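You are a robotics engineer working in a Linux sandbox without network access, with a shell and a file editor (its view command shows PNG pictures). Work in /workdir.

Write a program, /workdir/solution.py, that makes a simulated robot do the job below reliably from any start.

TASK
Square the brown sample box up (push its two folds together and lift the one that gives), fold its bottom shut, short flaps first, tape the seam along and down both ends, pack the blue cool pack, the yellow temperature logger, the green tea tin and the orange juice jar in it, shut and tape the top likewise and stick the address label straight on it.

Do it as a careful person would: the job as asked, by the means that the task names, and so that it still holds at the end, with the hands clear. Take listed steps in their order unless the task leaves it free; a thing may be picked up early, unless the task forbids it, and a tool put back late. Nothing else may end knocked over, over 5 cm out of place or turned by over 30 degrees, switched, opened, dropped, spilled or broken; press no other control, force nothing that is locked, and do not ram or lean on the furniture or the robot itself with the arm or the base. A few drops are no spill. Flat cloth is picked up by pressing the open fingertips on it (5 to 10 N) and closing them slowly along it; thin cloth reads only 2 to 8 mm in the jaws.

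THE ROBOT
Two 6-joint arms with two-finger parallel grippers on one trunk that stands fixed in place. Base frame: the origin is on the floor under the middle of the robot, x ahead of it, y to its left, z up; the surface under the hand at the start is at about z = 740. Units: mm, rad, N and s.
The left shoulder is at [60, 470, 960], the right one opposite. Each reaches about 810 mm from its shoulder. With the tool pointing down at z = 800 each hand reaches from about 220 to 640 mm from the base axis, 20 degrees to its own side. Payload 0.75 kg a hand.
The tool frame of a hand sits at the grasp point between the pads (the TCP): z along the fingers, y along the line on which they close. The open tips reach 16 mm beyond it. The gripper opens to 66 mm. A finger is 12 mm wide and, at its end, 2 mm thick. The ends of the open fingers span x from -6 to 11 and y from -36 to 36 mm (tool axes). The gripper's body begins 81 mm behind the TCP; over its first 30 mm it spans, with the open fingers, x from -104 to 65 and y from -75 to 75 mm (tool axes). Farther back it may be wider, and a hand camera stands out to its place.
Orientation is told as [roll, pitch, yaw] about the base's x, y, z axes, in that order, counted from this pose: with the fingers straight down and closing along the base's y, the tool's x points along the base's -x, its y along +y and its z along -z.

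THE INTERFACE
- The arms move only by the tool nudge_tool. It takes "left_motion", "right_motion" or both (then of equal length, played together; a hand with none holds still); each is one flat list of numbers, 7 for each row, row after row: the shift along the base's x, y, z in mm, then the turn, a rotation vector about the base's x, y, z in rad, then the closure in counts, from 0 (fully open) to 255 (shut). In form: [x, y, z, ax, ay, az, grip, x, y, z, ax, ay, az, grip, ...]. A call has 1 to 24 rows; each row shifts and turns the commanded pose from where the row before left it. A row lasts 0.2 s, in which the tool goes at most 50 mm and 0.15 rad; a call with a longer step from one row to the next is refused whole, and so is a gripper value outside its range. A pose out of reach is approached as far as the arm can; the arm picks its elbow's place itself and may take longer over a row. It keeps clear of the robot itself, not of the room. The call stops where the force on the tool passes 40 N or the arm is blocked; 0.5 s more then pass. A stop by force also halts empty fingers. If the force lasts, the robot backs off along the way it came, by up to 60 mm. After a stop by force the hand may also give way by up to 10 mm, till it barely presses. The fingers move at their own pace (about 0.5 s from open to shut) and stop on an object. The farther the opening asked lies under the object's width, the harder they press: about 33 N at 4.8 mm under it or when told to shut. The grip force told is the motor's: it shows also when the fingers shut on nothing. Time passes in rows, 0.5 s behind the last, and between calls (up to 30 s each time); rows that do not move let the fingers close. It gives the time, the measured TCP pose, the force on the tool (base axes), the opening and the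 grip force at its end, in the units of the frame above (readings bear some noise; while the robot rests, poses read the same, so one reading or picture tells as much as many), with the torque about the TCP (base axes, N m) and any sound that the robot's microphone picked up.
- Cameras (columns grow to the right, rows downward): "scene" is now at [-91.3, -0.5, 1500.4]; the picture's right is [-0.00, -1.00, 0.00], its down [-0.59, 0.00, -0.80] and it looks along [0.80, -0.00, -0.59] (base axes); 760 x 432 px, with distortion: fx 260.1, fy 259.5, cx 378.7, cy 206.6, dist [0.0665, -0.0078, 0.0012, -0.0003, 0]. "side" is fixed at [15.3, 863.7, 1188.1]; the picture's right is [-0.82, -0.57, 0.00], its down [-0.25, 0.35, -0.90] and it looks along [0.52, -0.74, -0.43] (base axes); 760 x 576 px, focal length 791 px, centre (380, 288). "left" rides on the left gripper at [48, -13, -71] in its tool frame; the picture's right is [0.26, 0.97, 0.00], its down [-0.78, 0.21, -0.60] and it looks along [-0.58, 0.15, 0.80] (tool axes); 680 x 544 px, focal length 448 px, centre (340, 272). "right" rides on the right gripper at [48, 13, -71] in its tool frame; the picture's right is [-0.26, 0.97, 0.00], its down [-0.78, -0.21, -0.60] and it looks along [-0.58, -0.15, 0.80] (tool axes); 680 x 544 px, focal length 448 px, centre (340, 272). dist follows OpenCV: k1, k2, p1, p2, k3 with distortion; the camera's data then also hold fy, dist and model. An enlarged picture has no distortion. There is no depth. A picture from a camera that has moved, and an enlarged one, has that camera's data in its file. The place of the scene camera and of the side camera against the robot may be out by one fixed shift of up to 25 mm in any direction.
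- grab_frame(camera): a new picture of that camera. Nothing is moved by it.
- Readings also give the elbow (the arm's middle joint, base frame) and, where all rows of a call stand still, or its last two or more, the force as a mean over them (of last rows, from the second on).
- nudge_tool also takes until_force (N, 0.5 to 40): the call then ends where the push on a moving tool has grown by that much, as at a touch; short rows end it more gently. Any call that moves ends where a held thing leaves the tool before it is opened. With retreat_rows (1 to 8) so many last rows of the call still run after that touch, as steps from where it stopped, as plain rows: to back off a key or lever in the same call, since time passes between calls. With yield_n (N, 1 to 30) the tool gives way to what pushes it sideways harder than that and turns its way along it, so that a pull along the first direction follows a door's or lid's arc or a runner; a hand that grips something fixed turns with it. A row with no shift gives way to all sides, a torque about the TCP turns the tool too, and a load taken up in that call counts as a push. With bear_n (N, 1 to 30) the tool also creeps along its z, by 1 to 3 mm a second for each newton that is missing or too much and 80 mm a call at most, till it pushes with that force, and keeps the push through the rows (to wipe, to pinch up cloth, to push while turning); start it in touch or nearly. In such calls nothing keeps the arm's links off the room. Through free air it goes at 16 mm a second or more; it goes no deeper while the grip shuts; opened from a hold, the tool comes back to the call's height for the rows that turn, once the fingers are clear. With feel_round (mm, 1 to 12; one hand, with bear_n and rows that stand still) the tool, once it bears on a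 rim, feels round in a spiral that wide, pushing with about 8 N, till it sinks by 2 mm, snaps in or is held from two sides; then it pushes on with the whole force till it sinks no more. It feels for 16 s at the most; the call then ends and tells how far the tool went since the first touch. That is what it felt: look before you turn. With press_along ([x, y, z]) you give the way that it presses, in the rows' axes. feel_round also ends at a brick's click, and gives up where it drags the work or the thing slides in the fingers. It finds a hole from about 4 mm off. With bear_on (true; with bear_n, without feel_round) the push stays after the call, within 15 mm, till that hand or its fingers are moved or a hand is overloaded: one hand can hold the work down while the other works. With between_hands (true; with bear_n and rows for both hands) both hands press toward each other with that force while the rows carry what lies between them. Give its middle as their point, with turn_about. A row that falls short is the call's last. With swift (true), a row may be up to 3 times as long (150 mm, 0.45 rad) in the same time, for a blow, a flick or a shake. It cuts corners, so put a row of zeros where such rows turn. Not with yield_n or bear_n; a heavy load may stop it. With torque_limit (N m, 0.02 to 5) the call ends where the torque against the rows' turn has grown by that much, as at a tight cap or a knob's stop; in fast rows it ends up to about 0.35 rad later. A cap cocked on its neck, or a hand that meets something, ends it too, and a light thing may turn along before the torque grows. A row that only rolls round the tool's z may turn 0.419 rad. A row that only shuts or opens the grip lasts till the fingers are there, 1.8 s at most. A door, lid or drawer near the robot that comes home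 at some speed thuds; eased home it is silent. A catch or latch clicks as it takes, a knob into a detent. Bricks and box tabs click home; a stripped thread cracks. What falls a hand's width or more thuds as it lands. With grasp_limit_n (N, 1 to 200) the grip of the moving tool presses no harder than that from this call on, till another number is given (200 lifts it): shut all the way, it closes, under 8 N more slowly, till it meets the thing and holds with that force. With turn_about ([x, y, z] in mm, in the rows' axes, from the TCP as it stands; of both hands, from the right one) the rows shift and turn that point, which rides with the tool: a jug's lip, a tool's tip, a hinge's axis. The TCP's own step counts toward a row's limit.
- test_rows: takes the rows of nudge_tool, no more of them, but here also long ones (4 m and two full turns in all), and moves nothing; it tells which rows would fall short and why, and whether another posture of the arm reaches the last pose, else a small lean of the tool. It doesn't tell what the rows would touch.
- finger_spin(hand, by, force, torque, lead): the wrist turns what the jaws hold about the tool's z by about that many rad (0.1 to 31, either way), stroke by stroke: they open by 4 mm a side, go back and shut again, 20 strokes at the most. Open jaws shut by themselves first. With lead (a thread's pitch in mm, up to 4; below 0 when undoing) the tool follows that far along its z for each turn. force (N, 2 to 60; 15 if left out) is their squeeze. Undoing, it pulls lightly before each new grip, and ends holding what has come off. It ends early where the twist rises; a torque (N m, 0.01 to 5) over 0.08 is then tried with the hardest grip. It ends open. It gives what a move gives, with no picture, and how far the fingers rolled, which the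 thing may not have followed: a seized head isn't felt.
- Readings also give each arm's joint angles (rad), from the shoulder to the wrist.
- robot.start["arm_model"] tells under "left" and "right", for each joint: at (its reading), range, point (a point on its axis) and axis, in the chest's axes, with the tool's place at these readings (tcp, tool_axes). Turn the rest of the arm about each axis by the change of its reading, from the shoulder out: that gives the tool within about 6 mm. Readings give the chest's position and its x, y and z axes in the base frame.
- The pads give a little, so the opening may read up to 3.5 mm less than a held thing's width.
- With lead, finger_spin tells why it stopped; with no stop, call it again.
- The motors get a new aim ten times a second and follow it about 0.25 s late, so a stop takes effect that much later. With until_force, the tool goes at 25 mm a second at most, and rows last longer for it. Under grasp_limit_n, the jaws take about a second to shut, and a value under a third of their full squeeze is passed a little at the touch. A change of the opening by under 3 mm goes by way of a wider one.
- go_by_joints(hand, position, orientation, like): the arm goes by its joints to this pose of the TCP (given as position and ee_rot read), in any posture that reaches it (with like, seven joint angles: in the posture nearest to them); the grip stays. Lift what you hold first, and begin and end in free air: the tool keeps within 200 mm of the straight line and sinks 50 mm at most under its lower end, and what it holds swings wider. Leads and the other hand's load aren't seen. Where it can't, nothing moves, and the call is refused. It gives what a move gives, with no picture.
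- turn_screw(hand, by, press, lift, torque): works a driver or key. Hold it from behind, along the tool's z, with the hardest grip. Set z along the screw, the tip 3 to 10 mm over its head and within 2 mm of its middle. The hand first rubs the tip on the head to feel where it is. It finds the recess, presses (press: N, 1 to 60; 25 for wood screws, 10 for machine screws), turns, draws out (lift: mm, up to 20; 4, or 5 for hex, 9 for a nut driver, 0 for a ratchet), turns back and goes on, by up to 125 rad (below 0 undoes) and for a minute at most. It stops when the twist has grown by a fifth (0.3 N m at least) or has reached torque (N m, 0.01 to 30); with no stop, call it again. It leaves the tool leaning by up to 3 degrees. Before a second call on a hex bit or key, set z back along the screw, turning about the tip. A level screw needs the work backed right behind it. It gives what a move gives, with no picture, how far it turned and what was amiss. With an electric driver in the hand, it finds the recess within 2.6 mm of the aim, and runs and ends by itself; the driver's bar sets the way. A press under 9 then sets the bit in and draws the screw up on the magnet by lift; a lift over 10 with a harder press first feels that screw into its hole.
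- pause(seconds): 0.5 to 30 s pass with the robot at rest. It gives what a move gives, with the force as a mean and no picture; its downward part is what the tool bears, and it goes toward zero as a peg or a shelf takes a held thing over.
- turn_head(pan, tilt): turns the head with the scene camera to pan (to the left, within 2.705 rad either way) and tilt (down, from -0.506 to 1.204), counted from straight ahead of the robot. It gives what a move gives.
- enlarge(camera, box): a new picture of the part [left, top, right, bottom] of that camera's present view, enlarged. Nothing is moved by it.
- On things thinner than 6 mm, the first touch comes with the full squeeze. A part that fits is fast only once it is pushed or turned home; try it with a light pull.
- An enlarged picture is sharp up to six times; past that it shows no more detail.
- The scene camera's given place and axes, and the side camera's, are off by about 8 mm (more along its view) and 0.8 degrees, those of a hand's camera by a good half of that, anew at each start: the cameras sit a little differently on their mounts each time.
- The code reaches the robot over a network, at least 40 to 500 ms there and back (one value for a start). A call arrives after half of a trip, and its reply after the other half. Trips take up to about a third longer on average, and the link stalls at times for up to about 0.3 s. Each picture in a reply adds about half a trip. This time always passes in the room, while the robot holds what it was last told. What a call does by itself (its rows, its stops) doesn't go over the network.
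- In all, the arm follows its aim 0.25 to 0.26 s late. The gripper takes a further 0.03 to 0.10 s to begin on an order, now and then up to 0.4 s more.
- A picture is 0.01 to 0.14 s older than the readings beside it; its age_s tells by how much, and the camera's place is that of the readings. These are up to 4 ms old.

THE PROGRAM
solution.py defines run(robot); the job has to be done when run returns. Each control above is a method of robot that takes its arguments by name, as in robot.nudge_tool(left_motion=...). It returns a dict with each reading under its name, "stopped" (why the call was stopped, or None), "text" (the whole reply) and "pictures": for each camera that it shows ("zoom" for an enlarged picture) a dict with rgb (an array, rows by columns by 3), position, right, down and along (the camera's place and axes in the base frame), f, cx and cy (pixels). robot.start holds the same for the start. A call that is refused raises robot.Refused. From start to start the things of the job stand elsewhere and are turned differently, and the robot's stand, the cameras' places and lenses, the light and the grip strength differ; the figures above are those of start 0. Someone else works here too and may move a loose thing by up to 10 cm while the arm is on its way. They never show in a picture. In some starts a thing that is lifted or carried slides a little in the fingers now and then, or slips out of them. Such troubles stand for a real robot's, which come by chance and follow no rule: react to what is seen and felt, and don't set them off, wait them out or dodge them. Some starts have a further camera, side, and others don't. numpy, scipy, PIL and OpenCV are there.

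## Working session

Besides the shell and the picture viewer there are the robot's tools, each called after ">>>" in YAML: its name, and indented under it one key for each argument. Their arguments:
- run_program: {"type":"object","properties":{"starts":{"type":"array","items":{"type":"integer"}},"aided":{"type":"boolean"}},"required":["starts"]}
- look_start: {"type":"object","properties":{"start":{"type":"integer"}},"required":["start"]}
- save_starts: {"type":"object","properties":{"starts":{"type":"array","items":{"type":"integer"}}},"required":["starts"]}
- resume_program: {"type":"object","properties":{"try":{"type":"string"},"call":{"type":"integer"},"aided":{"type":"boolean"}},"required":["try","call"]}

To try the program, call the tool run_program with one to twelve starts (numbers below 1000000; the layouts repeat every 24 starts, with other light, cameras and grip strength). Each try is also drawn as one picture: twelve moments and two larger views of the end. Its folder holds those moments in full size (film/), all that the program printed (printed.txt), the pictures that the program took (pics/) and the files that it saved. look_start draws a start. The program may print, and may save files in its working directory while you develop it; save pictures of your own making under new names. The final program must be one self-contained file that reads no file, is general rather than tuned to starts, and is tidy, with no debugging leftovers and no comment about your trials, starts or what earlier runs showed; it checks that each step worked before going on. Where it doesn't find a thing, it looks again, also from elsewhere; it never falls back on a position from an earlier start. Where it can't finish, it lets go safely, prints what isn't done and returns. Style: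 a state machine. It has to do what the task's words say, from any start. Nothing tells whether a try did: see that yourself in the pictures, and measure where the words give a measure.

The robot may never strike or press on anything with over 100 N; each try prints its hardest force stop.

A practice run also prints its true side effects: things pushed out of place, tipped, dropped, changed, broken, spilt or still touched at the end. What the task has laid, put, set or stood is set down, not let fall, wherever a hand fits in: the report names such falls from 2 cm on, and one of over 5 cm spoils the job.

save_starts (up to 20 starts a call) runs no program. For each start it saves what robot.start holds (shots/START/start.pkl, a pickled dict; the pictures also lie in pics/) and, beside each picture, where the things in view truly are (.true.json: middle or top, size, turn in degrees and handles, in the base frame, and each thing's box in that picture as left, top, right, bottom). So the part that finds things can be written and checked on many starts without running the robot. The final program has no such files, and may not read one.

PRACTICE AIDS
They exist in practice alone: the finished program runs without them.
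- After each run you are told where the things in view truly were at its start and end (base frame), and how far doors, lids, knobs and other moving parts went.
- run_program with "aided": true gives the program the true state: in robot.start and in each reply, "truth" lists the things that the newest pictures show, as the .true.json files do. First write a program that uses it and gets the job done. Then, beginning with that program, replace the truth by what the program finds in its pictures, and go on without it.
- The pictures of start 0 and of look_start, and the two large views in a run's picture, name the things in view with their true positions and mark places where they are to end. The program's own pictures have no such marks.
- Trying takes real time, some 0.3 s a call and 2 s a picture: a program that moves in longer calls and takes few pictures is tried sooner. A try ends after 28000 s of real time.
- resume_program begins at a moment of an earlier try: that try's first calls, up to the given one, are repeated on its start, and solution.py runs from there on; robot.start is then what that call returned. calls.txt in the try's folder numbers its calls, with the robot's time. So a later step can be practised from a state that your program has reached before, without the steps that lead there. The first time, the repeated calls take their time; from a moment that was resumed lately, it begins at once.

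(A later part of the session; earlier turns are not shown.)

>>> run_program:
  starts: [96,97,98,99,100,101,102,103,105,106,109,117]
  aided: true

```text
start 96: the program ran to its end; ended at 1305 s after 685 calls; force stops 4, the hardest at 46 N; side effects: none; picture: runs/066_start96/film.png
truly, at the start (base frame, mm): brown sample box middle [489.0, 138.0, 742.0], turned -100.0 degrees; blue cool pack middle [582.0, 355.0, 752.0], turned 25.0 degrees; brown sample box inside top [445.0, 146.0, 828.0], turned -100.0 degrees; yellow temperature logger middle [520.0, 529.0, 750.0], turned -2.0 degrees; green tea tin middle [444.0, 345.0, 760.0], turned -58.0 degrees; orange juice jar middle [375.0, 510.0, 770.0], turned 165.0 degrees; address label middle [561.0, -421.0, 815.0], turned -66.0 degrees; brown sample box back bottom flap middle [367.0, -13.0, 752.0], turned to 0.0 degrees (shut 90.0, open 0.0); brown sample box right bottom flap middle [364.0, -48.0, 745.0], turned to -0.0 degrees (shut 90.0, open 0.0); brown sample box back wall middle [459.0, -29.0, 752.0], turned to 178.0 degrees (shut 90.0, open 0.0); brown sample box front bottom flap middle [396.0, 155.0, 742.0], turned to 0.0 degrees (shut 90.0, open 0.0); brown sample box back top flap middle [551.0, -45.0, 752.0], turned to 0.0 degrees (shut 90.0, open 0.0); brown sample box left bottom flap middle [406.0, 189.0, 749.0], turned to 0.0 degrees (shut 90.0, open 0.0); brown sample box left wall middle [495.0, 173.0, 749.0], turned to 2.0 degrees (shut 90.0, open 0.0); brown sample box front top flap middle [581.0, 122.0, 742.0], turned to 0.0 degrees (shut 90.0, open 0.0); brown sample box left top flap middle [583.0, 157.0, 749.0], turned to 0.0 degrees (shut 90.0, open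 0.0)
truly, at the end (base frame, mm): brown sample box middle [450.0, 21.0, 792.0], turned -35.0 degrees; blue cool pack middle [397.0, -56.0, 759.0], turned -36.0 degrees; brown sample box inside top [401.0, -50.0, 748.0], turned -35.0 degrees; yellow temperature logger middle [395.0, -60.0, 781.0], turned -38.0 degrees; green tea tin middle [434.0, -3.0, 763.0], turned 100.0 degrees; orange juice jar middle [362.0, -100.0, 774.0], turned 145.0 degrees; address label middle [562.0, -420.0, 815.0], turned -66.0 degrees; label feeder middle [585.0, -410.0, 777.0], turned -66.0 degrees
truly, parts that move: brown sample box back bottom flap turns from 90 (shut) to 0 (open) degrees: 0 at the start, 0 to 90.4 on the way, 90 at the end; brown sample box right bottom flap turns from 90 (shut) to 0 (open) degrees: -0 at the start, -0 to 158.9 on the way, 89.8 at the end; brown sample box back wall turns from 90 (shut) to 0 (open) degrees: 178 at the start, 45 to 178 on the way, 90.2 at the end; brown sample box front bottom flap turns from 90 (shut) to 0 (open) degrees: 0 at the start, 0 to 90.4 on the way, 90 at the end; brown sample box back top flap turns from 90 (shut) to 0 (open) degrees: 0 at the start, -72.3 to 90.3 on the way, 53.3 at the end; brown sample box left bottom flap turns from 90 (shut) to 0 (open) degrees: 0 at the start, 0 to 159.2 on the way, 89.8 at the end; brown sample box left wall turns from 90 (shut) to 0 (open) degrees: 2 at the start, 2 to 135 on the way, 89.8 at the end; brown sample box front top flap turns from 90 (shut) to 0 (open) degrees: 0 at the start, -69.3 to 90.3 on the way, 53.4 at the end
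449 Trouble in tape: stopped in row 3 (right hand): the arm was blocked (hand on something outside)
468 Trouble in check_tape: the seam is not taped
506 Trouble in tape: stopped in row 2 (right hand): the force on the tool passed its limit at 46 N
525 Trouble in check_tape: the seam is not taped
560 Trouble in tape: stopped in row 1 (right hand): the force on the tool passed its limit at 41 N
579 Trouble in check_tape: the seam is not taped
613 Trouble in tape: stopped in row 2 (right hand): the force on the tool passed its limit at 44 N
631 Trouble in check_tape: the seam is not taped
664 Trouble in tape: stopped in row 2 (right hand): the force on the tool passed its limit at 40 N
682 Trouble in check_tape: the seam is not taped
EXC too many troubles
ended in hold_shut top call 685 TQ r square_up l far 10.5; r take_gun b far 11.3; r check_gun b far 10.3; r take_gun t far 11.4; r check_gun t far 10.4; r tape t far 11.0;
real 1366 cpu 43

start 97: the program ran to its end; ended at 960 s after 537 calls; force stops 0; side effects: none; picture: runs/066_start97/film.png
truly, at the start (base frame, mm): brown sample box middle [295.0, 137.0, 742.0], turned -67.0 degrees; blue cool pack middle [476.0, 340.0, 752.0], turned -173.0 degrees; brown sample box inside top [254.0, 120.0, 828.0], turned -67.0 degrees; yellow temperature logger middle [332.0, 525.0, 750.0], turned -150.0 degrees; green tea tin middle [317.0, 358.0, 760.0], turned -131.0 degrees; orange juice jar middle [442.0, 497.0, 770.0], turned 161.0 degrees; address label middle [440.0, -403.0, 815.0], turned -92.0 degrees; brown sample box back wall middle [360.0, -20.0, 752.0], turned to 178.0 degrees (shut 90.0, open 0.0); brown sample box back bottom flap middle [273.0, -56.0, 752.0], turned to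 0.0 degrees (shut 90.0, open 0.0); brown sample box front bottom flap middle [208.0, 101.0, 742.0], turned to 0.0 degrees (shut 90.0, open 0.0); brown sample box left wall middle [281.0, 169.0, 749.0], turned to 2.0 degrees (shut 90.0, open 0.0); brown sample box left bottom flap middle [198.0, 135.0, 749.0], turned to 0.0 degrees (shut 90.0, open 0.0); brown sample box back top flap middle [447.0, 16.0, 752.0], turned to 0.0 degrees (shut 90.0, open 0.0); brown sample box front top flap middle [382.0, 173.0, 742.0], turned to 0.0 degrees (shut 90.0, open 0.0); brown sample box left top flap middle [364.0, 204.0, 749.0], turned to 0.0 degrees (shut 90.0, open 0.0); brown sample box right top flap middle [457.0, -18.0, 745.0], turned to -0.0 degrees (shut 90.0, open 0.0)
truly, at the end (base frame, mm): brown sample box middle [412.0, 93.0, 792.0], turned -43.0 degrees; blue cool pack middle [346.0, 22.0, 759.0], turned 136.0 degrees; brown sample box inside top [353.0, 29.0, 748.0], turned -43.0 degrees; yellow temperature logger middle [347.0, 21.0, 781.0], turned 136.0 degrees; green tea tin middle [393.0, 71.0, 763.0], turned 24.0 degrees; orange juice jar middle [310.0, -17.0, 774.0], turned -43.0 degrees; address label middle [322.0, -5.0, 845.0], turned -133.0 degrees; label feeder middle [466.0, -404.0, 777.0], turned -92.0 degrees; red tape gun middle [433.0, -216.0, 769.0], turned 11.0 degrees
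truly, parts that move: brown sample box back wall turns from 90 (shut) to 0 (open) degrees: 178 at the start, 45 to 178 on the way, 90.1 at the end; brown sample box back bottom flap turns from 90 (shut) to 0 (open) degrees: 0 at the start, 0 to 90.4 on the way, 90 at the end; brown sample box front bottom flap turns from 90 (shut) to 0 (open) degrees: 0 at the start, 0 to 90.4 on the way, 90 at the end; brown sample box left wall turns from 90 (shut) to 0 (open) degrees: 2 at the start, 2 to 135 on the way, 89.9 at the end; brown sample box left bottom flap turns from 90 (shut) to 0 (open) degrees: 0 at the start, 0 to 158.9 on the way, 89.7 at the end; brown sample box back top flap turns from 90 (shut) to 0 (open) degrees: 0 at the start, -70.6 to 90.4 on the way, 90.3 at the end; brown sample box front top flap turns from 90 (shut) to 0 (open) degrees: 0 at the start, -68.9 to 90.4 on the way, 90.2 at the end; brown sample box left top flap turns from 90 (shut) to 0 (open) degrees: 0 at the start, 0 to 159 on the way, 90 at the end
label q 1.0 [ 1.2 -0.5  0.4]
The parcel is done.
ended in done top call 537 TQ r tape b far 10.3; r tape b near 10.5; r tape t far 10.7; r tape t near 10.5;
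real 987 cpu 35

start 98: the program ran to its end; ended at 1015 s after 534 calls; force stops 0; side effects: none; picture: runs/066_start98/film.png
truly, at the start (base frame, mm): brown sample box middle [485.0, 24.0, 742.0], turned -94.0 degrees; blue cool pack middle [388.0, 288.0, 752.0], turned 22.0 degrees; brown sample box inside top [441.0, 28.0, 828.0], turned -94.0 degrees; yellow temperature logger middle [515.0, 210.0, 750.0], turned -64.0 degrees; green tea tin middle [422.0, 435.0, 760.0], turned -111.0 degrees; orange juice jar middle [593.0, 337.0, 770.0], turned -30.0 degrees; address label middle [394.0, -546.0, 815.0], turned -81.0 degrees; brown sample box left bottom flap middle [398.0, 66.0, 749.0], turned to 0.0 degrees (shut 90.0, open 0.0); brown sample box back bottom flap middle [378.0, -138.0, 752.0], turned to 0.0 degrees (shut 90.0, open 0.0); brown sample box front bottom flap middle [391.0, 31.0, 742.0], turned to 0.0 degrees (shut 90.0, open 0.0); brown sample box left wall middle [488.0, 59.0, 749.0], turned to 2.0 degrees (shut 90.0, open 0.0); brown sample box back wall middle [472.0, -145.0, 752.0], turned to 178.0 degrees (shut 90.0, open 0.0); brown sample box left top flap middle [577.0, 52.0, 749.0], turned to 0.0 degrees (shut 90.0, open 0.0); brown sample box front top flap middle [579.0, 17.0, 742.0], turned to 0.0 degrees (shut 90.0, open 0.0); brown sample box back top flap middle [566.0, -152.0, 752.0], turned to 0.0 degrees (shut 90.0, open 0.0)
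truly, at the end (base frame, mm): brown sample box middle [445.0, 32.0, 792.0], turned -34.0 degrees; blue cool pack middle [393.0, -42.0, 759.0], turned 146.0 degrees; brown sample box inside top [396.0, -40.0, 748.0], turned -34.0 degrees; yellow temperature logger middle [391.0, -44.0, 781.0], turned -35.0 degrees; green tea tin middle [429.0, 8.0, 763.0], turned 53.0 degrees; orange juice jar middle [362.0, -93.0, 774.0], turned -124.0 degrees; address label middle [375.0, -79.0, 845.0], turned -124.0 degrees; label feeder middle [420.0, -542.0, 777.0], turned -81.0 degrees; red tape gun middle [483.0, -374.0, 769.0], turned -6.0 degrees
truly, parts that move: brown sample box left bottom flap turns from 90 (shut) to 0 (open) degrees: 0 at the start, 0 to 158.8 on the way, 89.7 at the end; brown sample box back bottom flap turns from 90 (shut) to 0 (open) degrees: 0 at the start, 0 to 90.3 on the way, 90 at the end; brown sample box front bottom flap turns from 90 (shut) to 0 (open) degrees: 0 at the start, 0 to 90.3 on the way, 90 at the end; brown sample box left wall turns from 90 (shut) to 0 (open) degrees: 2 at the start, 2 to 135 on the way, 90.1 at the end; brown sample box back wall turns from 90 (shut) to 0 (open) degrees: 178 at the start, 45 to 178 on the way, 89.9 at the end; brown sample box left top flap turns from 90 (shut) to 0 (open) degrees: 0 at the start, 0 to 159.1 on the way, 90 at the end; brown sample box front top flap turns from 90 (shut) to 0 (open) degrees: 0 at the start, -68.4 to 90.3 on the way, 90.2 at the end; brown sample box back top flap turns from 90 (shut) to 0 (open) degrees: 0 at the start, -72 to 90.3 on the way, 90.3 at the end
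label q 1.0 [ 3.1  0.3 -0.6]
The parcel is done.
ended in done top call 534 TQ r tape t far 10.3;
real 1047 cpu 40

start 99: the program ran to its end; ended at 1196 s after 538 calls; force stops 0; side effects: none; picture: runs/066_start99/film.png
truly, at the start (base frame, mm): brown sample box middle [415.0, 170.0, 742.0], turned -90.0 degrees; blue cool pack middle [585.0, 454.0, 752.0], turned 176.0 degrees; brown sample box inside top [370.0, 170.0, 828.0], turned -90.0 degrees; yellow temperature logger middle [416.0, 466.0, 750.0], turned -163.0 degrees; green tea tin middle [301.0, 328.0, 760.0], turned 100.0 degrees; orange juice jar middle [407.0, 358.0, 770.0], turned 14.0 degrees; address label middle [410.0, -390.0, 815.0], turned -90.0 degrees; brown sample box back bottom flap middle [321.0, 0.0, 752.0], turned to 0.0 degrees (shut 90.0, open 0.0); brown sample box back wall middle [415.0, 0.0, 752.0], turned to 178.0 degrees (shut 90.0, open 0.0); brown sample box back top flap middle [509.0, 0.0, 752.0], turned to 0.0 degrees (shut 90.0, open 0.0); brown sample box front bottom flap middle [321.0, 170.0, 742.0], turned to 0.0 degrees (shut 90.0, open 0.0); brown sample box left bottom flap middle [325.0, 205.0, 749.0], turned to 0.0 degrees (shut 90.0, open 0.0); red tape gun middle [424.0, -233.0, 769.0], turned 5.0 degrees; brown sample box left wall middle [415.0, 205.0, 749.0], turned to 2.0 degrees (shut 90.0, open 0.0); brown sample box front top flap middle [509.0, 170.0, 742.0], turned to 0.0 degrees (shut 90.0, open 0.0); brown sample box left top flap middle [505.0, 205.0, 749.0], turned to 0.0 degrees (shut 90.0, open 0.0)
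truly, at the end (base frame, mm): brown sample box middle [428.0, 88.0, 792.0], turned -44.0 degrees; blue cool pack middle [363.0, 21.0, 759.0], turned 135.0 degrees; brown sample box inside top [368.0, 25.0, 748.0], turned -44.0 degrees; yellow temperature logger middle [360.0, 20.0, 781.0], turned 136.0 degrees; green tea tin middle [409.0, 67.0, 763.0], turned -103.0 degrees; orange juice jar middle [326.0, -21.0, 774.0], turned 136.0 degrees; address label middle [337.0, -7.0, 845.0], turned -133.0 degrees; label feeder middle [435.0, -391.0, 777.0], turned -89.0 degrees; red tape gun middle [424.0, -235.0, 769.0], turned 8.0 degrees
truly, parts that move: brown sample box back bottom flap turns from 90 (shut) to 0 (open) degrees: 0 at the start, 0 to 90.3 on the way, 90 at the end; brown sample box back wall turns from 90 (shut) to 0 (open) degrees: 178 at the start, 45 to 178 on the way, 90.5 at the end; brown sample box back top flap turns from 90 (shut) to 0 (open) degrees: 0 at the start, -70.7 to 90.4 on the way, 90.3 at the end; brown sample box front bottom flap turns from 90 (shut) to 0 (open) degrees: 0 at the start, 0 to 90.3 on the way, 90 at the end; brown sample box left bottom flap turns from 90 (shut) to 0 (open) degrees: 0 at the start, 0 to 159.2 on the way, 89.7 at the end; brown sample box left wall turns from 90 (shut) to 0 (open) degrees: 2 at the start, 2 to 135 on the way, 89.5 at the end; brown sample box front top flap turns from 90 (shut) to 0 (open) degrees: 0 at the start, -68.7 to 90.3 on the way, 90.1 at the end; brown sample box left top flap turns from 90 (shut) to 0 (open) degrees: 0 at the start, 0 to 159 on the way, 90 at the end
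label q 1.0 [-2.1 -0.3  0.1]
The parcel is done.
ended in done top call 538 TQ r square_up l far 10.4; r tape b far 10.5; r tape b near 10.4; r tape t far 10.8; r tape t near 10.7;
real 1218 cpu 39

start 100: the program ran to its end; ended at 1115 s after 573 calls; force stops 0; side effects: none; picture: runs/066_start100/film.png
truly, at the start (base frame, mm): brown sample box middle [485.0, 94.0, 742.0], turned -96.0 degrees; blue cool pack middle [628.0, 291.0, 752.0], turned 127.0 degrees; brown sample box inside top [441.0, 98.0, 828.0], turned -96.0 degrees; yellow temperature logger middle [437.0, 331.0, 750.0], turned -32.0 degrees; green tea tin middle [387.0, 452.0, 760.0], turned 54.0 degrees; orange juice jar middle [355.0, 304.0, 770.0], turned 97.0 degrees; address label middle [562.0, -473.0, 815.0], turned -97.0 degrees; brown sample box left bottom flap middle [399.0, 137.0, 749.0], turned to 0.0 degrees (shut 90.0, open 0.0); brown sample box left wall middle [489.0, 129.0, 749.0], turned to 2.0 degrees (shut 90.0, open 0.0); brown sample box front bottom flap middle [392.0, 103.0, 742.0], turned to 0.0 degrees (shut 90.0, open 0.0); brown sample box back bottom flap middle [376.0, -66.0, 752.0], turned to 0.0 degrees (shut 90.0, open 0.0); brown sample box right bottom flap middle [376.0, -102.0, 745.0], turned to -0.0 degrees (shut 90.0, open 0.0); brown sample box left top flap middle [578.0, 120.0, 749.0], turned to 0.0 degrees (shut 90.0, open 0.0); brown sample box back wall middle [469.0, -76.0, 752.0], turned to 178.0 degrees (shut 90.0, open 0.0); brown sample box front top flap middle [579.0, 84.0, 742.0], turned to 0.0 degrees (shut 90.0, open 0.0); brown sample box back top flap middle [562.0, -85.0, 752.0], turned to 0.0 degrees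 (shut 90.0, open 0.0)
truly, at the end (base frame, mm): brown sample box middle [435.0, 41.0, 792.0], turned -34.0 degrees; blue cool pack middle [385.0, -35.0, 759.0], turned 146.0 degrees; brown sample box inside top [386.0, -31.0, 748.0], turned -34.0 degrees; yellow temperature logger middle [383.0, -38.0, 781.0], turned -36.0 degrees; green tea tin middle [422.0, 15.0, 763.0], turned -135.0 degrees; orange juice jar middle [352.0, -84.0, 774.0], turned 56.0 degrees; address label middle [360.0, -71.0, 845.0], turned -129.0 degrees; red tape gun middle [455.0, -302.0, 769.0], turned 10.0 degrees; label feeder middle [588.0, -476.0, 777.0], turned -97.0 degrees
truly, parts that move: brown sample box left bottom flap turns from 90 (shut) to 0 (open) degrees: 0 at the start, 0 to 159.1 on the way, 89.7 at the end; brown sample box left wall turns from 90 (shut) to 0 (open) degrees: 2 at the start, 2 to 135 on the way, 89.5 at the end; brown sample box front bottom flap turns from 90 (shut) to 0 (open) degrees: 0 at the start, 0 to 90.3 on the way, 90 at the end; brown sample box back bottom flap turns from 90 (shut) to 0 (open) degrees: 0 at the start, 0 to 90.3 on the way, 90 at the end; brown sample box right bottom flap turns from 90 (shut) to 0 (open) degrees: -0 at the start, -0 to 158.7 on the way, 89.7 at the end; brown sample box left top flap turns from 90 (shut) to 0 (open) degrees: 0 at the start, 0 to 159.3 on the way, 90 at the end; brown sample box back wall turns from 90 (shut) to 0 (open) degrees: 178 at the start, 45 to 178 on the way, 90.5 at the end; brown sample box front top flap turns from 90 (shut) to 0 (open) degrees: 0 at the start, -70.6 to 90.3 on the way, 90.2 at the end
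label q 1.0 [-1.1 -3.  -4.7]
The parcel is done.
ended in done top call 573 TQ r tape t far 10.4;
real 1109 cpu 39

start 101: the program ran to its end; ended at 920 s after 506 calls; force stops 0; side effects: none; picture: runs/066_start101/film.png
truly, at the start (base frame, mm): brown sample box middle [456.0, 127.0, 742.0], turned -107.0 degrees; blue cool pack middle [644.0, 384.0, 752.0], turned 5.0 degrees; brown sample box inside top [413.0, 140.0, 828.0], turned -107.0 degrees; yellow temperature logger middle [482.0, 451.0, 750.0], turned -67.0 degrees; green tea tin middle [386.0, 446.0, 760.0], turned 140.0 degrees; orange juice jar middle [402.0, 350.0, 770.0], turned -39.0 degrees; address label middle [485.0, -493.0, 815.0], turned -71.0 degrees; brown sample box back bottom flap middle [317.0, -9.0, 752.0], turned to 0.0 degrees (shut 90.0, open 0.0); brown sample box back wall middle [407.0, -36.0, 752.0], turned to 178.0 degrees (shut 90.0, open 0.0); brown sample box right bottom flap middle [311.0, -44.0, 745.0], turned to -0.0 degrees (shut 90.0, open 0.0); brown sample box back top flap middle [497.0, -63.0, 752.0], turned to 0.0 degrees (shut 90.0, open 0.0); brown sample box front bottom flap middle [366.0, 154.0, 742.0], turned to 0.0 degrees (shut 90.0, open 0.0); brown sample box left bottom flap middle [380.0, 186.0, 749.0], turned to 0.0 degrees (shut 90.0, open 0.0); brown sample box left wall middle [466.0, 161.0, 749.0], turned to 2.0 degrees (shut 90.0, open 0.0); brown sample box front top flap middle [546.0, 100.0, 742.0], turned to 0.0 degrees (shut 90.0, open 0.0); brown sample box left top flap middle [552.0, 135.0, 749.0], turned to 0.0 degrees (shut 90.0, open 0.0)
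truly, at the end (base frame, mm): brown sample box middle [398.0, 44.0, 792.0], turned -34.0 degrees; blue cool pack middle [346.0, -32.0, 759.0], turned -34.0 degrees; brown sample box inside top [349.0, -27.0, 748.0], turned -34.0 degrees; yellow temperature logger middle [343.0, -33.0, 781.0], turned 146.0 degrees; green tea tin middle [384.0, 19.0, 763.0], turned -57.0 degrees; orange juice jar middle [313.0, -79.0, 774.0], turned 145.0 degrees; address label middle [322.0, -65.0, 845.0], turned -124.0 degrees; label feeder middle [509.0, -485.0, 777.0], turned -71.0 degrees
truly, parts that move: brown sample box back bottom flap turns from 90 (shut) to 0 (open) degrees: 0 at the start, 0 to 90.3 on the way, 90 at the end; brown sample box back wall turns from 90 (shut) to 0 (open) degrees: 178 at the start, 45.2 to 178 on the way, 90.1 at the end; brown sample box right bottom flap turns from 90 (shut) to 0 (open) degrees: -0 at the start, -0 to 158.4 on the way, 89.7 at the end; brown sample box back top flap turns from 90 (shut) to 0 (open) degrees: 0 at the start, -72.4 to 90.3 on the way, 90.3 at the end; brown sample box front bottom flap turns from 90 (shut) to 0 (open) degrees: 0 at the start, 0 to 90.3 on the way, 90 at the end; brown sample box left bottom flap turns from 90 (shut) to 0 (open) degrees: 0 at the start, 0 to 158.7 on the way, 89.7 at the end; brown sample box left wall turns from 90 (shut) to 0 (open) degrees: 2 at the start, 2 to 134.8 on the way, 89.9 at the end; brown sample box front top flap turns from 90 (shut) to 0 (open) degrees: 0 at the start, -70.4 to 90.3 on the way, 90.1 at the end
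label q 1.0 [-1.9 -1.3 -0. ]
The parcel is done.
ended in done top call 506
real 952 cpu 33

start 102: the program ran to its end; ended at 1110 s after 533 calls; force stops 0; side effects: none; picture: runs/066_start102/film.png
truly, at the start (base frame, mm): brown sample box middle [459.0, 48.0, 742.0], turned -82.0 degrees; blue cool pack middle [454.0, 355.0, 752.0], turned -19.0 degrees; brown sample box inside top [415.0, 41.0, 828.0], turned -82.0 degrees; yellow temperature logger middle [681.0, 257.0, 750.0], turned -97.0 degrees; green tea tin middle [332.0, 302.0, 760.0], turned 48.0 degrees; orange juice jar middle [561.0, 248.0, 770.0], turned 8.0 degrees; address label middle [420.0, -567.0, 815.0], turned -94.0 degrees; brown sample box back bottom flap middle [391.0, -134.0, 752.0], turned to 0.0 degrees (shut 90.0, open 0.0); brown sample box front bottom flap middle [366.0, 34.0, 742.0], turned to 0.0 degrees (shut 90.0, open 0.0); brown sample box back wall middle [484.0, -120.0, 752.0], turned to 178.0 degrees (shut 90.0, open 0.0); brown sample box left bottom flap middle [365.0, 69.0, 749.0], turned to 0.0 degrees (shut 90.0, open 0.0); brown sample box left wall middle [454.0, 83.0, 749.0], turned to 2.0 degrees (shut 90.0, open 0.0); brown sample box back top flap middle [577.0, -107.0, 752.0], turned to 0.0 degrees (shut 90.0, open 0.0); brown sample box front top flap middle [552.0, 62.0, 742.0], turned to 0.0 degrees (shut 90.0, open 0.0); brown sample box left top flap middle [543.0, 96.0, 749.0], turned to 0.0 degrees (shut 90.0, open 0.0); red tape gun middle [526.0, -359.0, 769.0], turned 15.0 degrees
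truly, at the end (base frame, mm): brown sample box middle [442.0, 32.0, 792.0], turned -34.0 degrees; blue cool pack middle [388.0, -44.0, 759.0], turned -34.0 degrees; brown sample box inside top [393.0, -39.0, 748.0], turned -34.0 degrees; yellow temperature logger middle [384.0, -45.0, 781.0], turned -36.0 degrees; green tea tin middle [424.0, 10.0, 763.0], turned -119.0 degrees; orange juice jar middle [356.0, -90.0, 774.0], turned -35.0 degrees; address label middle [369.0, -76.0, 845.0], turned -123.0 degrees; label feeder middle [446.0, -569.0, 777.0], turned -95.0 degrees; red tape gun middle [524.0, -356.0, 769.0], turned 15.0 degrees
truly, parts that move: brown sample box back bottom flap turns from 90 (shut) to 0 (open) degrees: 0 at the start, 0 to 90.3 on the way, 90 at the end; brown sample box front bottom flap turns from 90 (shut) to 0 (open) degrees: 0 at the start, 0 to 90.3 on the way, 90 at the end; brown sample box back wall turns from 90 (shut) to 0 (open) degrees: 178 at the start, 45 to 178 on the way, 89.6 at the end; brown sample box left bottom flap turns from 90 (shut) to 0 (open) degrees: 0 at the start, 0 to 158.9 on the way, 89.7 at the end; brown sample box left wall turns from 90 (shut) to 0 (open) degrees: 2 at the start, 2 to 135 on the way, 90.4 at the end; brown sample box back top flap turns from 90 (shut) to 0 (open) degrees: 0 at the start, -70.8 to 90.4 on the way, 90.3 at the end; brown sample box front top flap turns from 90 (shut) to 0 (open) degrees: 0 at the start, -69.2 to 90.3 on the way, 90.2 at the end; brown sample box left top flap turns from 90 (shut) to 0 (open) degrees: 0 at the start, 0 to 158.9 on the way, 90 at the end
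label q 1.0 [-0.6  1.1  0.8]
The parcel is done.
ended in done top call 533 TQ r tape t far 10.5;
real 1085 cpu 35

start 103: the program ran to its end; ended at 1443 s after 707 calls; force stops 0; side effects: none; picture: runs/066_start103/film.png
truly, at the start (base frame, mm): brown sample box middle [414.0, 61.0, 742.0], turned -83.0 degrees; blue cool pack middle [502.0, 464.0, 752.0], turned -8.0 degrees; brown sample box inside top [369.0, 55.0, 828.0], turned -83.0 degrees; yellow temperature logger middle [430.0, 342.0, 750.0], turned 27.0 degrees; green tea tin middle [346.0, 442.0, 760.0], turned 80.0 degrees; orange juice jar middle [470.0, 251.0, 770.0], turned -173.0 degrees; address label middle [384.0, -498.0, 815.0], turned -83.0 degrees; brown sample box back bottom flap middle [341.0, -120.0, 752.0], turned to 0.0 degrees (shut 90.0, open 0.0); brown sample box back wall middle [435.0, -108.0, 752.0], turned to 178.0 degrees (shut 90.0, open 0.0); brown sample box front bottom flap middle [320.0, 49.0, 742.0], turned to 0.0 degrees (shut 90.0, open 0.0); brown sample box left bottom flap middle [320.0, 84.0, 749.0], turned to 0.0 degrees (shut 90.0, open 0.0); brown sample box left wall middle [409.0, 95.0, 749.0], turned to 2.0 degrees (shut 90.0, open 0.0); brown sample box back top flap middle [528.0, -96.0, 752.0], turned to 0.0 degrees (shut 90.0, open 0.0); brown sample box front top flap middle [507.0, 72.0, 742.0], turned to 0.0 degrees (shut 90.0, open 0.0); brown sample box left top flap middle [498.0, 107.0, 749.0], turned to 0.0 degrees (shut 90.0, open 0.0); red tape gun middle [407.0, -305.0, 769.0], turned 2.0 degrees
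truly, at the end (base frame, mm): brown sample box middle [409.0, 38.0, 792.0], turned -36.0 degrees; blue cool pack middle [356.0, -41.0, 759.0], turned -35.0 degrees; brown sample box inside top [358.0, -33.0, 748.0], turned -36.0 degrees; yellow temperature logger middle [354.0, -39.0, 781.0], turned 144.0 degrees; green tea tin middle [392.0, 13.0, 763.0], turned -120.0 degrees; orange juice jar middle [322.0, -84.0, 774.0], turned 146.0 degrees; address label middle [334.0, -68.0, 845.0], turned -126.0 degrees; label feeder middle [410.0, -494.0, 777.0], turned -83.0 degrees; red tape gun middle [408.0, -304.0, 769.0], turned 2.0 degrees
truly, parts that move: brown sample box back bottom flap turns from 90 (shut) to 0 (open) degrees: 0 at the start, 0 to 90.4 on the way, 90 at the end; brown sample box back wall turns from 90 (shut) to 0 (open) degrees: 178 at the start, 45 to 178 on the way, 90.3 at the end; brown sample box front bottom flap turns from 90 (shut) to 0 (open) degrees: 0 at the start, 0 to 90.4 on the way, 90 at the end; brown sample box left bottom flap turns from 90 (shut) to 0 (open) degrees: 0 at the start, 0 to 158.7 on the way, 89.7 at the end; brown sample box left wall turns from 90 (shut) to 0 (open) degrees: 2 at the start, 2 to 135 on the way, 89.7 at the end; brown sample box back top flap turns from 90 (shut) to 0 (open) degrees: 0 at the start, -69.6 to 90.4 on the way, 90.3 at the end; brown sample box front top flap turns from 90 (shut) to 0 (open) degrees: 0 at the start, -68.9 to 90.4 on the way, 90.2 at the end; brown sample box left top flap turns from 90 (shut) to 0 (open) degrees: 0 at the start, 0 to 158.8 on the way, 90 at the end
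211 Trouble in check_tape: the tape has gaps
228 Trouble in hold_shut: the flaps are not shut under my hand
243 Trouble in hold_shut: the flaps are not shut under my hand
322 Trouble in check_tape: the tape has gaps
label q 1.0 [ 0.4  1.6 -0.1]
The parcel is done.
ended in done top call 707 TQ r tape b far 10.6;
real 1404 cpu 48

start 105: the program ran to its end; ended at 1119 s after 560 calls; force stops 0; side effects: none; picture: runs/066_start105/film.png
truly, at the start (base frame, mm): brown sample box middle [380.0, 17.0, 742.0], turned -94.0 degrees; blue cool pack middle [487.0, 307.0, 752.0], turned 177.0 degrees; brown sample box inside top [336.0, 20.0, 828.0], turned -94.0 degrees; yellow temperature logger middle [428.0, 439.0, 750.0], turned 36.0 degrees; green tea tin middle [298.0, 250.0, 760.0], turned 47.0 degrees; orange juice jar middle [451.0, 192.0, 770.0], turned 19.0 degrees; address label middle [454.0, -576.0, 815.0], turned -57.0 degrees; brown sample box back wall middle [368.0, -153.0, 752.0], turned to 178.0 degrees (shut 90.0, open 0.0); brown sample box back bottom flap middle [274.0, -146.0, 752.0], turned to 0.0 degrees (shut 90.0, open 0.0); brown sample box front bottom flap middle [287.0, 24.0, 742.0], turned to 0.0 degrees (shut 90.0, open 0.0); brown sample box left wall middle [383.0, 52.0, 749.0], turned to 2.0 degrees (shut 90.0, open 0.0); brown sample box back top flap middle [461.0, -160.0, 752.0], turned to 0.0 degrees (shut 90.0, open 0.0); brown sample box left bottom flap middle [293.0, 58.0, 749.0], turned to 0.0 degrees (shut 90.0, open 0.0); brown sample box front top flap middle [474.0, 10.0, 742.0], turned to 0.0 degrees (shut 90.0, open 0.0); brown sample box left top flap middle [472.0, 45.0, 749.0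], turned to 0.0 degrees (shut 90.0, open 0.0); red tape gun middle [511.0, -348.0, 769.0], turned -11.0 degrees
truly, at the end (base frame, mm): brown sample box middle [406.0, 36.0, 792.0], turned -35.0 degrees; blue cool pack middle [353.0, -37.0, 759.0], turned 144.0 degrees; brown sample box inside top [356.0, -34.0, 748.0], turned -35.0 degrees; yellow temperature logger middle [345.0, -41.0, 781.0], turned 141.0 degrees; green tea tin middle [390.0, 12.0, 763.0], turned -129.0 degrees; orange juice jar middle [319.0, -85.0, 774.0], turned 57.0 degrees; address label middle [323.0, -69.0, 845.0], turned -124.0 degrees; label feeder middle [476.0, -562.0, 777.0], turned -57.0 degrees; red tape gun middle [514.0, -347.0, 769.0], turned -10.0 degrees
truly, parts that move: brown sample box back wall turns from 90 (shut) to 0 (open) degrees: 178 at the start, 45 to 178 on the way, 90.4 at the end; brown sample box back bottom flap turns from 90 (shut) to 0 (open) degrees: 0 at the start, 0 to 90.4 on the way, 90 at the end; brown sample box front bottom flap turns from 90 (shut) to 0 (open) degrees: 0 at the start, 0 to 90.4 on the way, 90 at the end; brown sample box left wall turns from 90 (shut) to 0 (open) degrees: 2 at the start, 2 to 135 on the way, 89.6 at the end; brown sample box back top flap turns from 90 (shut) to 0 (open) degrees: 0 at the start, -71.6 to 90.4 on the way, 90.3 at the end; brown sample box left bottom flap turns from 90 (shut) to 0 (open) degrees: 0 at the start, 0 to 159.1 on the way, 89.7 at the end; brown sample box front top flap turns from 90 (shut) to 0 (open) degrees: 0 at the start, -69.1 to 90.4 on the way, 90.2 at the end; brown sample box left top flap turns from 90 (shut) to 0 (open) degrees: 0 at the start, 0 to 158.7 on the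 way, 90 at the end
label q 1.0 [-7.7 -2.   0.5]
The parcel is done.
ended in done top call 560
real 1206 cpu 41

start 106: the program ran to its end; ended at 911 s after 526 calls; force stops 0; side effects: none; picture: runs/066_start106/film.png
truly, at the start (base frame, mm): brown sample box middle [400.0, 33.0, 742.0], turned -76.0 degrees; blue cool pack middle [594.0, 260.0, 752.0], turned 79.0 degrees; brown sample box inside top [356.0, 23.0, 828.0], turned -76.0 degrees; yellow temperature logger middle [446.0, 345.0, 750.0], turned 122.0 degrees; green tea tin middle [291.0, 262.0, 760.0], turned -93.0 degrees; orange juice jar middle [383.0, 221.0, 770.0], turned 175.0 degrees; address label middle [435.0, -540.0, 815.0], turned -90.0 degrees; brown sample box back bottom flap middle [349.0, -154.0, 752.0], turned to 0.0 degrees (shut 90.0, open 0.0); brown sample box back wall middle [440.0, -132.0, 752.0], turned to 178.0 degrees (shut 90.0, open 0.0); brown sample box front bottom flap middle [309.0, 11.0, 742.0], turned to 0.0 degrees (shut 90.0, open 0.0); brown sample box left bottom flap middle [304.0, 46.0, 749.0], turned to 0.0 degrees (shut 90.0, open 0.0); brown sample box left wall middle [391.0, 67.0, 749.0], turned to 2.0 degrees (shut 90.0, open 0.0); brown sample box back top flap middle [531.0, -110.0, 752.0], turned to 0.0 degrees (shut 90.0, open 0.0); brown sample box front top flap middle [491.0, 55.0, 742.0], turned to 0.0 degrees (shut 90.0, open 0.0); brown sample box left top flap middle [479.0, 89.0, 749.0], turned to 0.0 degrees (shut 90.0, open 0.0); red tape gun middle [485.0, -348.0, 769.0], turned -6.0 degrees
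truly, at the end (base frame, mm): brown sample box middle [398.0, 41.0, 792.0], turned -35.0 degrees; blue cool pack middle [349.0, -34.0, 759.0], turned 145.0 degrees; brown sample box inside top [349.0, -30.0, 748.0], turned -35.0 degrees; yellow temperature logger middle [344.0, -35.0, 781.0], turned 141.0 degrees; green tea tin middle [384.0, 16.0, 763.0], turned 62.0 degrees; orange juice jar middle [312.0, -81.0, 774.0], turned 145.0 degrees; address label middle [323.0, -67.0, 845.0], turned -124.0 degrees; label feeder middle [461.0, -541.0, 777.0], turned -90.0 degrees; red tape gun middle [487.0, -343.0, 769.0], turned -4.0 degrees
truly, parts that move: brown sample box back bottom flap turns from 90 (shut) to 0 (open) degrees: 0 at the start, 0 to 90.3 on the way, 90 at the end; brown sample box back wall turns from 90 (shut) to 0 (open) degrees: 178 at the start, 45 to 178 on the way, 90.1 at the end; brown sample box front bottom flap turns from 90 (shut) to 0 (open) degrees: 0 at the start, 0 to 90.3 on the way, 90 at the end; brown sample box left bottom flap turns from 90 (shut) to 0 (open) degrees: 0 at the start, 0 to 158.7 on the way, 89.7 at the end; brown sample box left wall turns from 90 (shut) to 0 (open) degrees: 2 at the start, 2 to 135 on the way, 89.9 at the end; brown sample box back top flap turns from 90 (shut) to 0 (open) degrees: 0 at the start, -71.9 to 90.3 on the way, 90.3 at the end; brown sample box front top flap turns from 90 (shut) to 0 (open) degrees: 0 at the start, -68.3 to 90.3 on the way, 90.2 at the end; brown sample box left top flap turns from 90 (shut) to 0 (open) degrees: 0 at the start, 0 to 158.7 on the way, 90 at the end
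label q 1.0 [-0.6  0.1  0.7]
The parcel is done.
ended in done top call 526
real 964 cpu 35

start 109: the program ran to its end; ended at 956 s after 511 calls; force stops 0; side effects: none; picture: runs/066_start109/film.png
truly, at the start (base frame, mm): brown sample box middle [404.0, 99.0, 742.0], turned -83.0 degrees; blue cool pack middle [604.0, 320.0, 752.0], turned 36.0 degrees; brown sample box inside top [360.0, 94.0, 828.0], turned -83.0 degrees; yellow temperature logger middle [480.0, 380.0, 750.0], turned 111.0 degrees; green tea tin middle [401.0, 324.0, 760.0], turned 171.0 degrees; orange juice jar middle [445.0, 502.0, 770.0], turned 46.0 degrees; address label middle [490.0, -492.0, 815.0], turned -58.0 degrees; brown sample box back bottom flap middle [331.0, -80.0, 752.0], turned to 0.0 degrees (shut 90.0, open 0.0); brown sample box back wall middle [424.0, -69.0, 752.0], turned to 178.0 degrees (shut 90.0, open 0.0); brown sample box front bottom flap middle [311.0, 88.0, 742.0], turned to 0.0 degrees (shut 90.0, open 0.0); brown sample box back top flap middle [518.0, -58.0, 752.0], turned to 0.0 degrees (shut 90.0, open 0.0); brown sample box left bottom flap middle [311.0, 124.0, 749.0], turned to 0.0 degrees (shut 90.0, open 0.0); brown sample box left wall middle [400.0, 134.0, 749.0], turned to 2.0 degrees (shut 90.0, open 0.0); brown sample box front top flap middle [497.0, 111.0, 742.0], turned to 0.0 degrees (shut 90.0, open 0.0); brown sample box left top flap middle [489.0, 145.0, 749.0], turned to 0.0 degrees (shut 90.0, open 0.0); red tape gun middle [580.0, -279.0, 769.0], turned 2.0 degrees
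truly, at the end (base frame, mm): brown sample box middle [405.0, 43.0, 792.0], turned -34.0 degrees; blue cool pack middle [355.0, -34.0, 759.0], turned -33.0 degrees; brown sample box inside top [357.0, -29.0, 748.0], turned -34.0 degrees; yellow temperature logger middle [354.0, -33.0, 781.0], turned 146.0 degrees; green tea tin middle [391.0, 18.0, 763.0], turned -29.0 degrees; orange juice jar middle [323.0, -82.0, 774.0], turned 146.0 degrees; address label middle [331.0, -65.0, 845.0], turned -124.0 degrees; label feeder middle [512.0, -478.0, 777.0], turned -58.0 degrees
truly, parts that move: brown sample box back bottom flap turns from 90 (shut) to 0 (open) degrees: 0 at the start, 0 to 90.3 on the way, 90 at the end; brown sample box back wall turns from 90 (shut) to 0 (open) degrees: 178 at the start, 45 to 178 on the way, 90.3 at the end; brown sample box front bottom flap turns from 90 (shut) to 0 (open) degrees: 0 at the start, 0 to 90.3 on the way, 90 at the end; brown sample box back top flap turns from 90 (shut) to 0 (open) degrees: 0 at the start, -73.1 to 90.4 on the way, 90.3 at the end; brown sample box left bottom flap turns from 90 (shut) to 0 (open) degrees: 0 at the start, 0 to 158.8 on the way, 89.7 at the end; brown sample box left wall turns from 90 (shut) to 0 (open) degrees: 2 at the start, 2 to 135 on the way, 89.7 at the end; brown sample box front top flap turns from 90 (shut) to 0 (open) degrees: 0 at the start, -70 to 90.3 on the way, 90.2 at the end; brown sample box left top flap turns from 90 (shut) to 0 (open) degrees: 0 at the start, 0 to 158.7 on the way, 90 at the end
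label q 1.0 [-1.3  0.4 -0.4]
The parcel is done.
ended in done top call 511
real 1034 cpu 32

start 117: the program ran to its end; ended at 913 s after 521 calls; force stops 0; side effects: none; picture: runs/066_start117/film.png
truly, at the start (base frame, mm): brown sample box middle [470.0, 47.0, 742.0], turned -114.0 degrees; blue cool pack middle [642.0, 286.0, 752.0], turned -85.0 degrees; brown sample box inside top [430.0, 65.0, 828.0], turned -114.0 degrees; yellow temperature logger middle [323.0, 392.0, 750.0], turned 102.0 degrees; green tea tin middle [502.0, 277.0, 760.0], turned -164.0 degrees; orange juice jar middle [401.0, 258.0, 770.0], turned -20.0 degrees; address label middle [519.0, -567.0, 815.0], turned -83.0 degrees; brown sample box back bottom flap middle [316.0, -71.0, 752.0], turned to 0.0 degrees (shut 90.0, open 0.0); brown sample box back wall middle [402.0, -109.0, 752.0], turned to 178.0 degrees (shut 90.0, open 0.0); brown sample box back top flap middle [488.0, -146.0, 752.0], turned to 0.0 degrees (shut 90.0, open 0.0); brown sample box front bottom flap middle [384.0, 85.0, 742.0], turned to 0.0 degrees (shut 90.0, open 0.0); brown sample box left bottom flap middle [402.0, 115.0, 749.0], turned to 0.0 degrees (shut 90.0, open 0.0); brown sample box left wall middle [485.0, 79.0, 749.0], turned to 2.0 degrees (shut 90.0, open 0.0); brown sample box front top flap middle [556.0, 9.0, 742.0], turned to 0.0 degrees (shut 90.0, open 0.0); brown sample box left top flap middle [567.0, 43.0, 749.0], turned to 0.0 degrees (shut 90.0, open 0.0); red tape gun middle [550.0, -379.0, 769.0], turned -10.0 degrees
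truly, at the end (base frame, mm): brown sample box middle [416.0, 17.0, 792.0], turned -90.0 degrees; blue cool pack middle [325.0, 14.0, 759.0], turned -89.0 degrees; brown sample box inside top [329.0, 17.0, 748.0], turned -90.0 degrees; yellow temperature logger middle [325.0, 10.0, 781.0], turned 91.0 degrees; green tea tin middle [386.0, 16.0, 763.0], turned -93.0 degrees; orange juice jar middle [400.0, 267.0, 762.0], turned -21.0 degrees; address label middle [519.0, -567.0, 815.0], turned -83.0 degrees; label feeder middle [545.0, -564.0, 777.0], turned -83.0 degrees; brown sample box left top flap middle [329.0, 138.0, 882.0], turned to 0.0 degrees (shut 90.0, open 0.0); red tape gun middle [555.0, -379.0, 769.0], turned -11.0 degrees; brown sample box right top flap middle [329.0, -105.0, 882.0], turned to -0.0 degrees (shut 90.0, open 0.0); brown sample box left wall middle [329.0, 138.0, 792.0], turned to 89.7 degrees (shut 90.0, open 0.0)
truly, parts that move: brown sample box back bottom flap turns from 90 (shut) to 0 (open) degrees: 0 at the start, 0 to 90.3 on the way, 90 at the end; brown sample box back wall turns from 90 (shut) to 0 (open) degrees: 178 at the start, 45 to 178 on the way, 90.3 at the end; brown sample box back top flap turns from 90 (shut) to 0 (open) degrees: 0 at the start, -70.8 to 3 on the way, -33.7 at the end; brown sample box front bottom flap turns from 90 (shut) to 0 (open) degrees: 0 at the start, 0 to 90.3 on the way, 90 at the end; brown sample box left bottom flap turns from 90 (shut) to 0 (open) degrees: 0 at the start, 0 to 159.1 on the way, 89.7 at the end; brown sample box left wall turns from 90 (shut) to 0 (open) degrees: 2 at the start, 2 to 135 on the way, 89.7 at the end; brown sample box front top flap turns from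 90 (shut) to 0 (open) degrees: 0 at the start, -70.4 to 2.6 on the way, -33.6 at the end; brown sample box left top flap turns from 90 (shut) to 0 (open) degrees: 0 at the start, 0 to 0 on the way, 0 at the end
348 Trouble in pack: stopped in row 8 (left hand): the held thing left the tool
358 Trouble in check_packed: the juice jar is not in the box
383 Trouble in pack: the juice jar does not go down into the box
399 Trouble in check_packed: the juice jar is not in the box
423 Trouble in pack: the juice jar does not go down into the box
439 Trouble in check_packed: the juice jar is not in the box
461 Trouble in pack: the juice jar does not go down into the box
477 Trouble in check_packed: the juice jar is not in the box
502 Trouble in pack: the juice jar does not go down into the box
518 Trouble in check_packed: the juice jar is not in the box
EXC too many troubles
ended in pack top call 521
real 865 cpu 32
```

```bash
cd /workdir && awk '/== take_gun top call/{c++} c==1' runs/066_start96/notes.txt | head -42 | cut -c1-170; ./lg 066_96 440 450 | cut -c1-8,100-220; ./gp 066_96 440 450 | cut -c1-150;  ./gp 066_96 500 507 | cut -c1-150
```

```text
== take_gun top call 427 t 805 cpu 28
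  428 see tape gun q 0.86  [ 579.8 -227. ] 17.2  no truth
  M 428 room tape gun box 82 others 17 ease 0.07
  433 see tape gun q 0.87  [ 579.7 -226.9] 17.3  true off [-1.3  0.1  0. ] [-0.3  0.1  0. ] tilt 0
  M 435 shows the gun 0.34 true off [-1.3  0.1  0. ] [-0.3  0.1  0. ] tilt 0
== check_gun top call 439 t 827 cpu 29
  441 held tape gun q 1.00 [-0.2  0.2  2.8 -0.   9.7 -0. ] w 21.8 true off [0.6 1.2 2.2] [0.7 1.6 3.6] tilt 106
== tape top call 442 t 833 cpu 30
    443 roll [-160  -40  148]  -> [-163.6    2.   -23.1] w 21.8 q4 -1.11
    448 roll [-135.7  -40.   148. ]  -> [-162.8   -0.8  -41.2] w 21.8 q4 -1.11
  ! 449 ['stopped in row 3 (right hand): the arm was blocked (hand on something outside); the commanded pose is now the measured one']
  T 449 tape stopped in row 3 (right hand): the arm was blocked (hand on something outside); the commanded pose is now the measured one
== return_gun top call 463 t 883 cpu 30
  465 see box q 0.89  [396.8 -40.5] 55.5 [90.  88.2 54.  90.  90. ] br[85.8  1.1 -0.5] 
  466 see tape gun q 0.87  [ 576.3 -230.8] 17.6  no truth
== check_tape top call 467 t 886 cpu 30
  M 468 strip [0 0 0 0 0 0 0 0 0 0 0 0]
  M 468 strip [0 0 4]
  T 468 check_tape the seam is not taped
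== hold_shut top call 472 t 893 cpu 30
  476 see box q 0.89  [397.6 -39.7] 55.4 [90.  55.8 52.7 90.  90. ] br[84.8  1.5 -0.5] ba[-88.3   1.3  -0.5] le[ -1.4 123.   -0.5] bbf=90 btf=53 bw=90 fbf=90 ftf=53 lbf=9
    483 press l 14N off [-2.5 -2.6 -0.9] F [-4.   8.6 26.6]
    484 press l 13N off [-2.4 -2.7 -0.8] F [-4.   6.9 29.1]
  M 484 trail [-2.4 -2.7 -0.8]
  485 see box q 0.97  [396.3 -39.4] 55.3 [90. 90. 90. 90. 90.] br[85.2  0.4 -0.5] ba[-87.9  -0.1  -0.5] le[ -1.1 121.8  -0.5] bbf=90 btf=90 bw=90 fbf=90 ftf=90 lbf=90 ltf
440 831 .50 | r tip [ 640.6 -226.2  993.7] off [-0.1  3.   6.7] r[-0.1 -1.2  0.2] F[ 2.2  0.8 -1.3] w22 q4 -1.08
442 833 .50 | r tip [ 640.8 -227.   991.9] off [0.1 2.2 4.9] r[ 0.1 -0.9  0.1] F[-0.7 -0.2 -1.4] w22 q4 -1.08
443 835 .50 | r tip [ 660.3 -238.9  886.9] off [ 3.4  0.2 19.1] r[ 0.8 -1.6 -0.1] F[-18.3  -1.8  12.8] w22 q4 -1.11
444 836 .50 | r tip [ 660.  -238.7  886.7] off [ 3.1  0.4 18.9] r[ 0.6 -1.9  0.1] F[-9.2 -0.6 18. ] w22 q4 -1.11
445 838 .50 | r tip [ 659.5 -238.1  886.4] off [ 2.6  0.9 18.5] r[ 0.3 -2.1  0.2] F[-12.9  -0.5  23.5] w22 q4 -1.11
446 839 .50 | r tip [ 659.6 -238.   886. ] off [ 2.7  1.  18.2] r[ 0.2 -2.3  0.2] F[-16.2  -1.9  30.7] w22 q4 -1.11
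447 840 .50 | r tip [ 659.8 -238.   885.9] off [ 2.9  1.  18.1] r[ 0.1 -2.2  0.1] F[-19.   -1.6  34.6] w22 q4 -1.11
448 841 .50 | r tip [ 652.2 -236.3  884.2] off [ 15.2 -11.1  16.4] r[-2.3 -6.  -1.8] F[28.2  1.2 16.1] w22 q4 -1.11
449 843  | r tip [ 650.7 -235.8  884.2] off [-0.3 -0.3 -0.4] r[ 0.1  0.  -0.1] F[-6.  -1.   4.6] w22 q4 -1.11
450 846 .50 | r tip [ 660.6 -247.5 1023.3] off [ -1.8  -2.3 -14.7] r[-0.6  1.3 -0. ] F[-0.9 -0.5 -9.8] w22 q4 -0.96
440 grip [ 1. 25.] pitch -10 yaw 1 tilt 106 read [-180.    3.   24.] true [-183.  -25.   25.] w 21.8 
442 grip [ 0. 25.] pitch -10 yaw 1 tilt 106 read [-182.  -25.   25.] true [-183.  -25.   24.] w 21.8 
443 grip [-0. 25.] pitch -10 yaw 0 tilt 97 read [-164.    2.  -23.] true [-163.    3.  -24.] w 21.8 
444 grip [-0. 26.] pitch -10 yaw 0 tilt 97 read [-164.    2.  -24.] true [-163.    2.  -26.] w 21.8 
445 grip [-0. 25.] pitch -10 yaw -0 tilt 97 read [-163.    3.  -26.] true [-163.    3.  -26.] w 21.8 
446 grip [-0. 25.] pitch -10 yaw 0 tilt 97 read [-164.    3.  -27.] true [-163.    3.  -27.] w 21.8 
447 grip [-1. 25.] pitch -9 yaw 0 tilt 97 read [-164.    2.  -27.] true [-163.    4.  -28.] w 21.8 
448 grip [-0. 26.] pitch -10 yaw 1 tilt 98 read [-163.   -1.  -41.] true [-164.   -1.  -44.] w 21.8 
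449 grip [ 0. 26.] pitch -9 yaw 1 tilt 98 read [-162.   -0.  -42.] true [-163.    1.  -45.] w 21.8 
450 grip [ 1. 24.] pitch -10 yaw 1 tilt 97 read [-176.    6.   98.] true [-178.    7.   95.] w 21.8 
501 grip [ 3. 25.] pitch -9 yaw 0 tilt 105 read [-180.  -18.   27.] true [-181.  -17.   26.] w 21.9 
502 grip [ 2. 26.] pitch -8 yaw -0 tilt 97 read [-164.    3.  -22.] true [-163.    4.  -22.] w 21.9 
503 grip [ 2. 26.] pitch -9 yaw 0 tilt 98 read [-165.    1.  -23.] true [-165.    1.  -24.] w 21.9 
504 grip [ 2. 26.] pitch -9 yaw 0 tilt 98 read [-165.    2.  -24.] true [-165.    2.  -25.] w 21.9 
505 grip [ 2. 25.] pitch -9 yaw 0 tilt 97 read [-165.    2.  -25.] true [-165.    3.  -27.] w 21.9 
506 grip [ 2. 26.] pitch -9 yaw 0 tilt 97 read [-164.    3.  -26.] true [-164.    3.  -27.] w 21.9 
507 grip [ 2. 26.] pitch -8 yaw 1 tilt 96 read [-179.    9.  110.] true [-180.   11.  107.] w 21.9 
```

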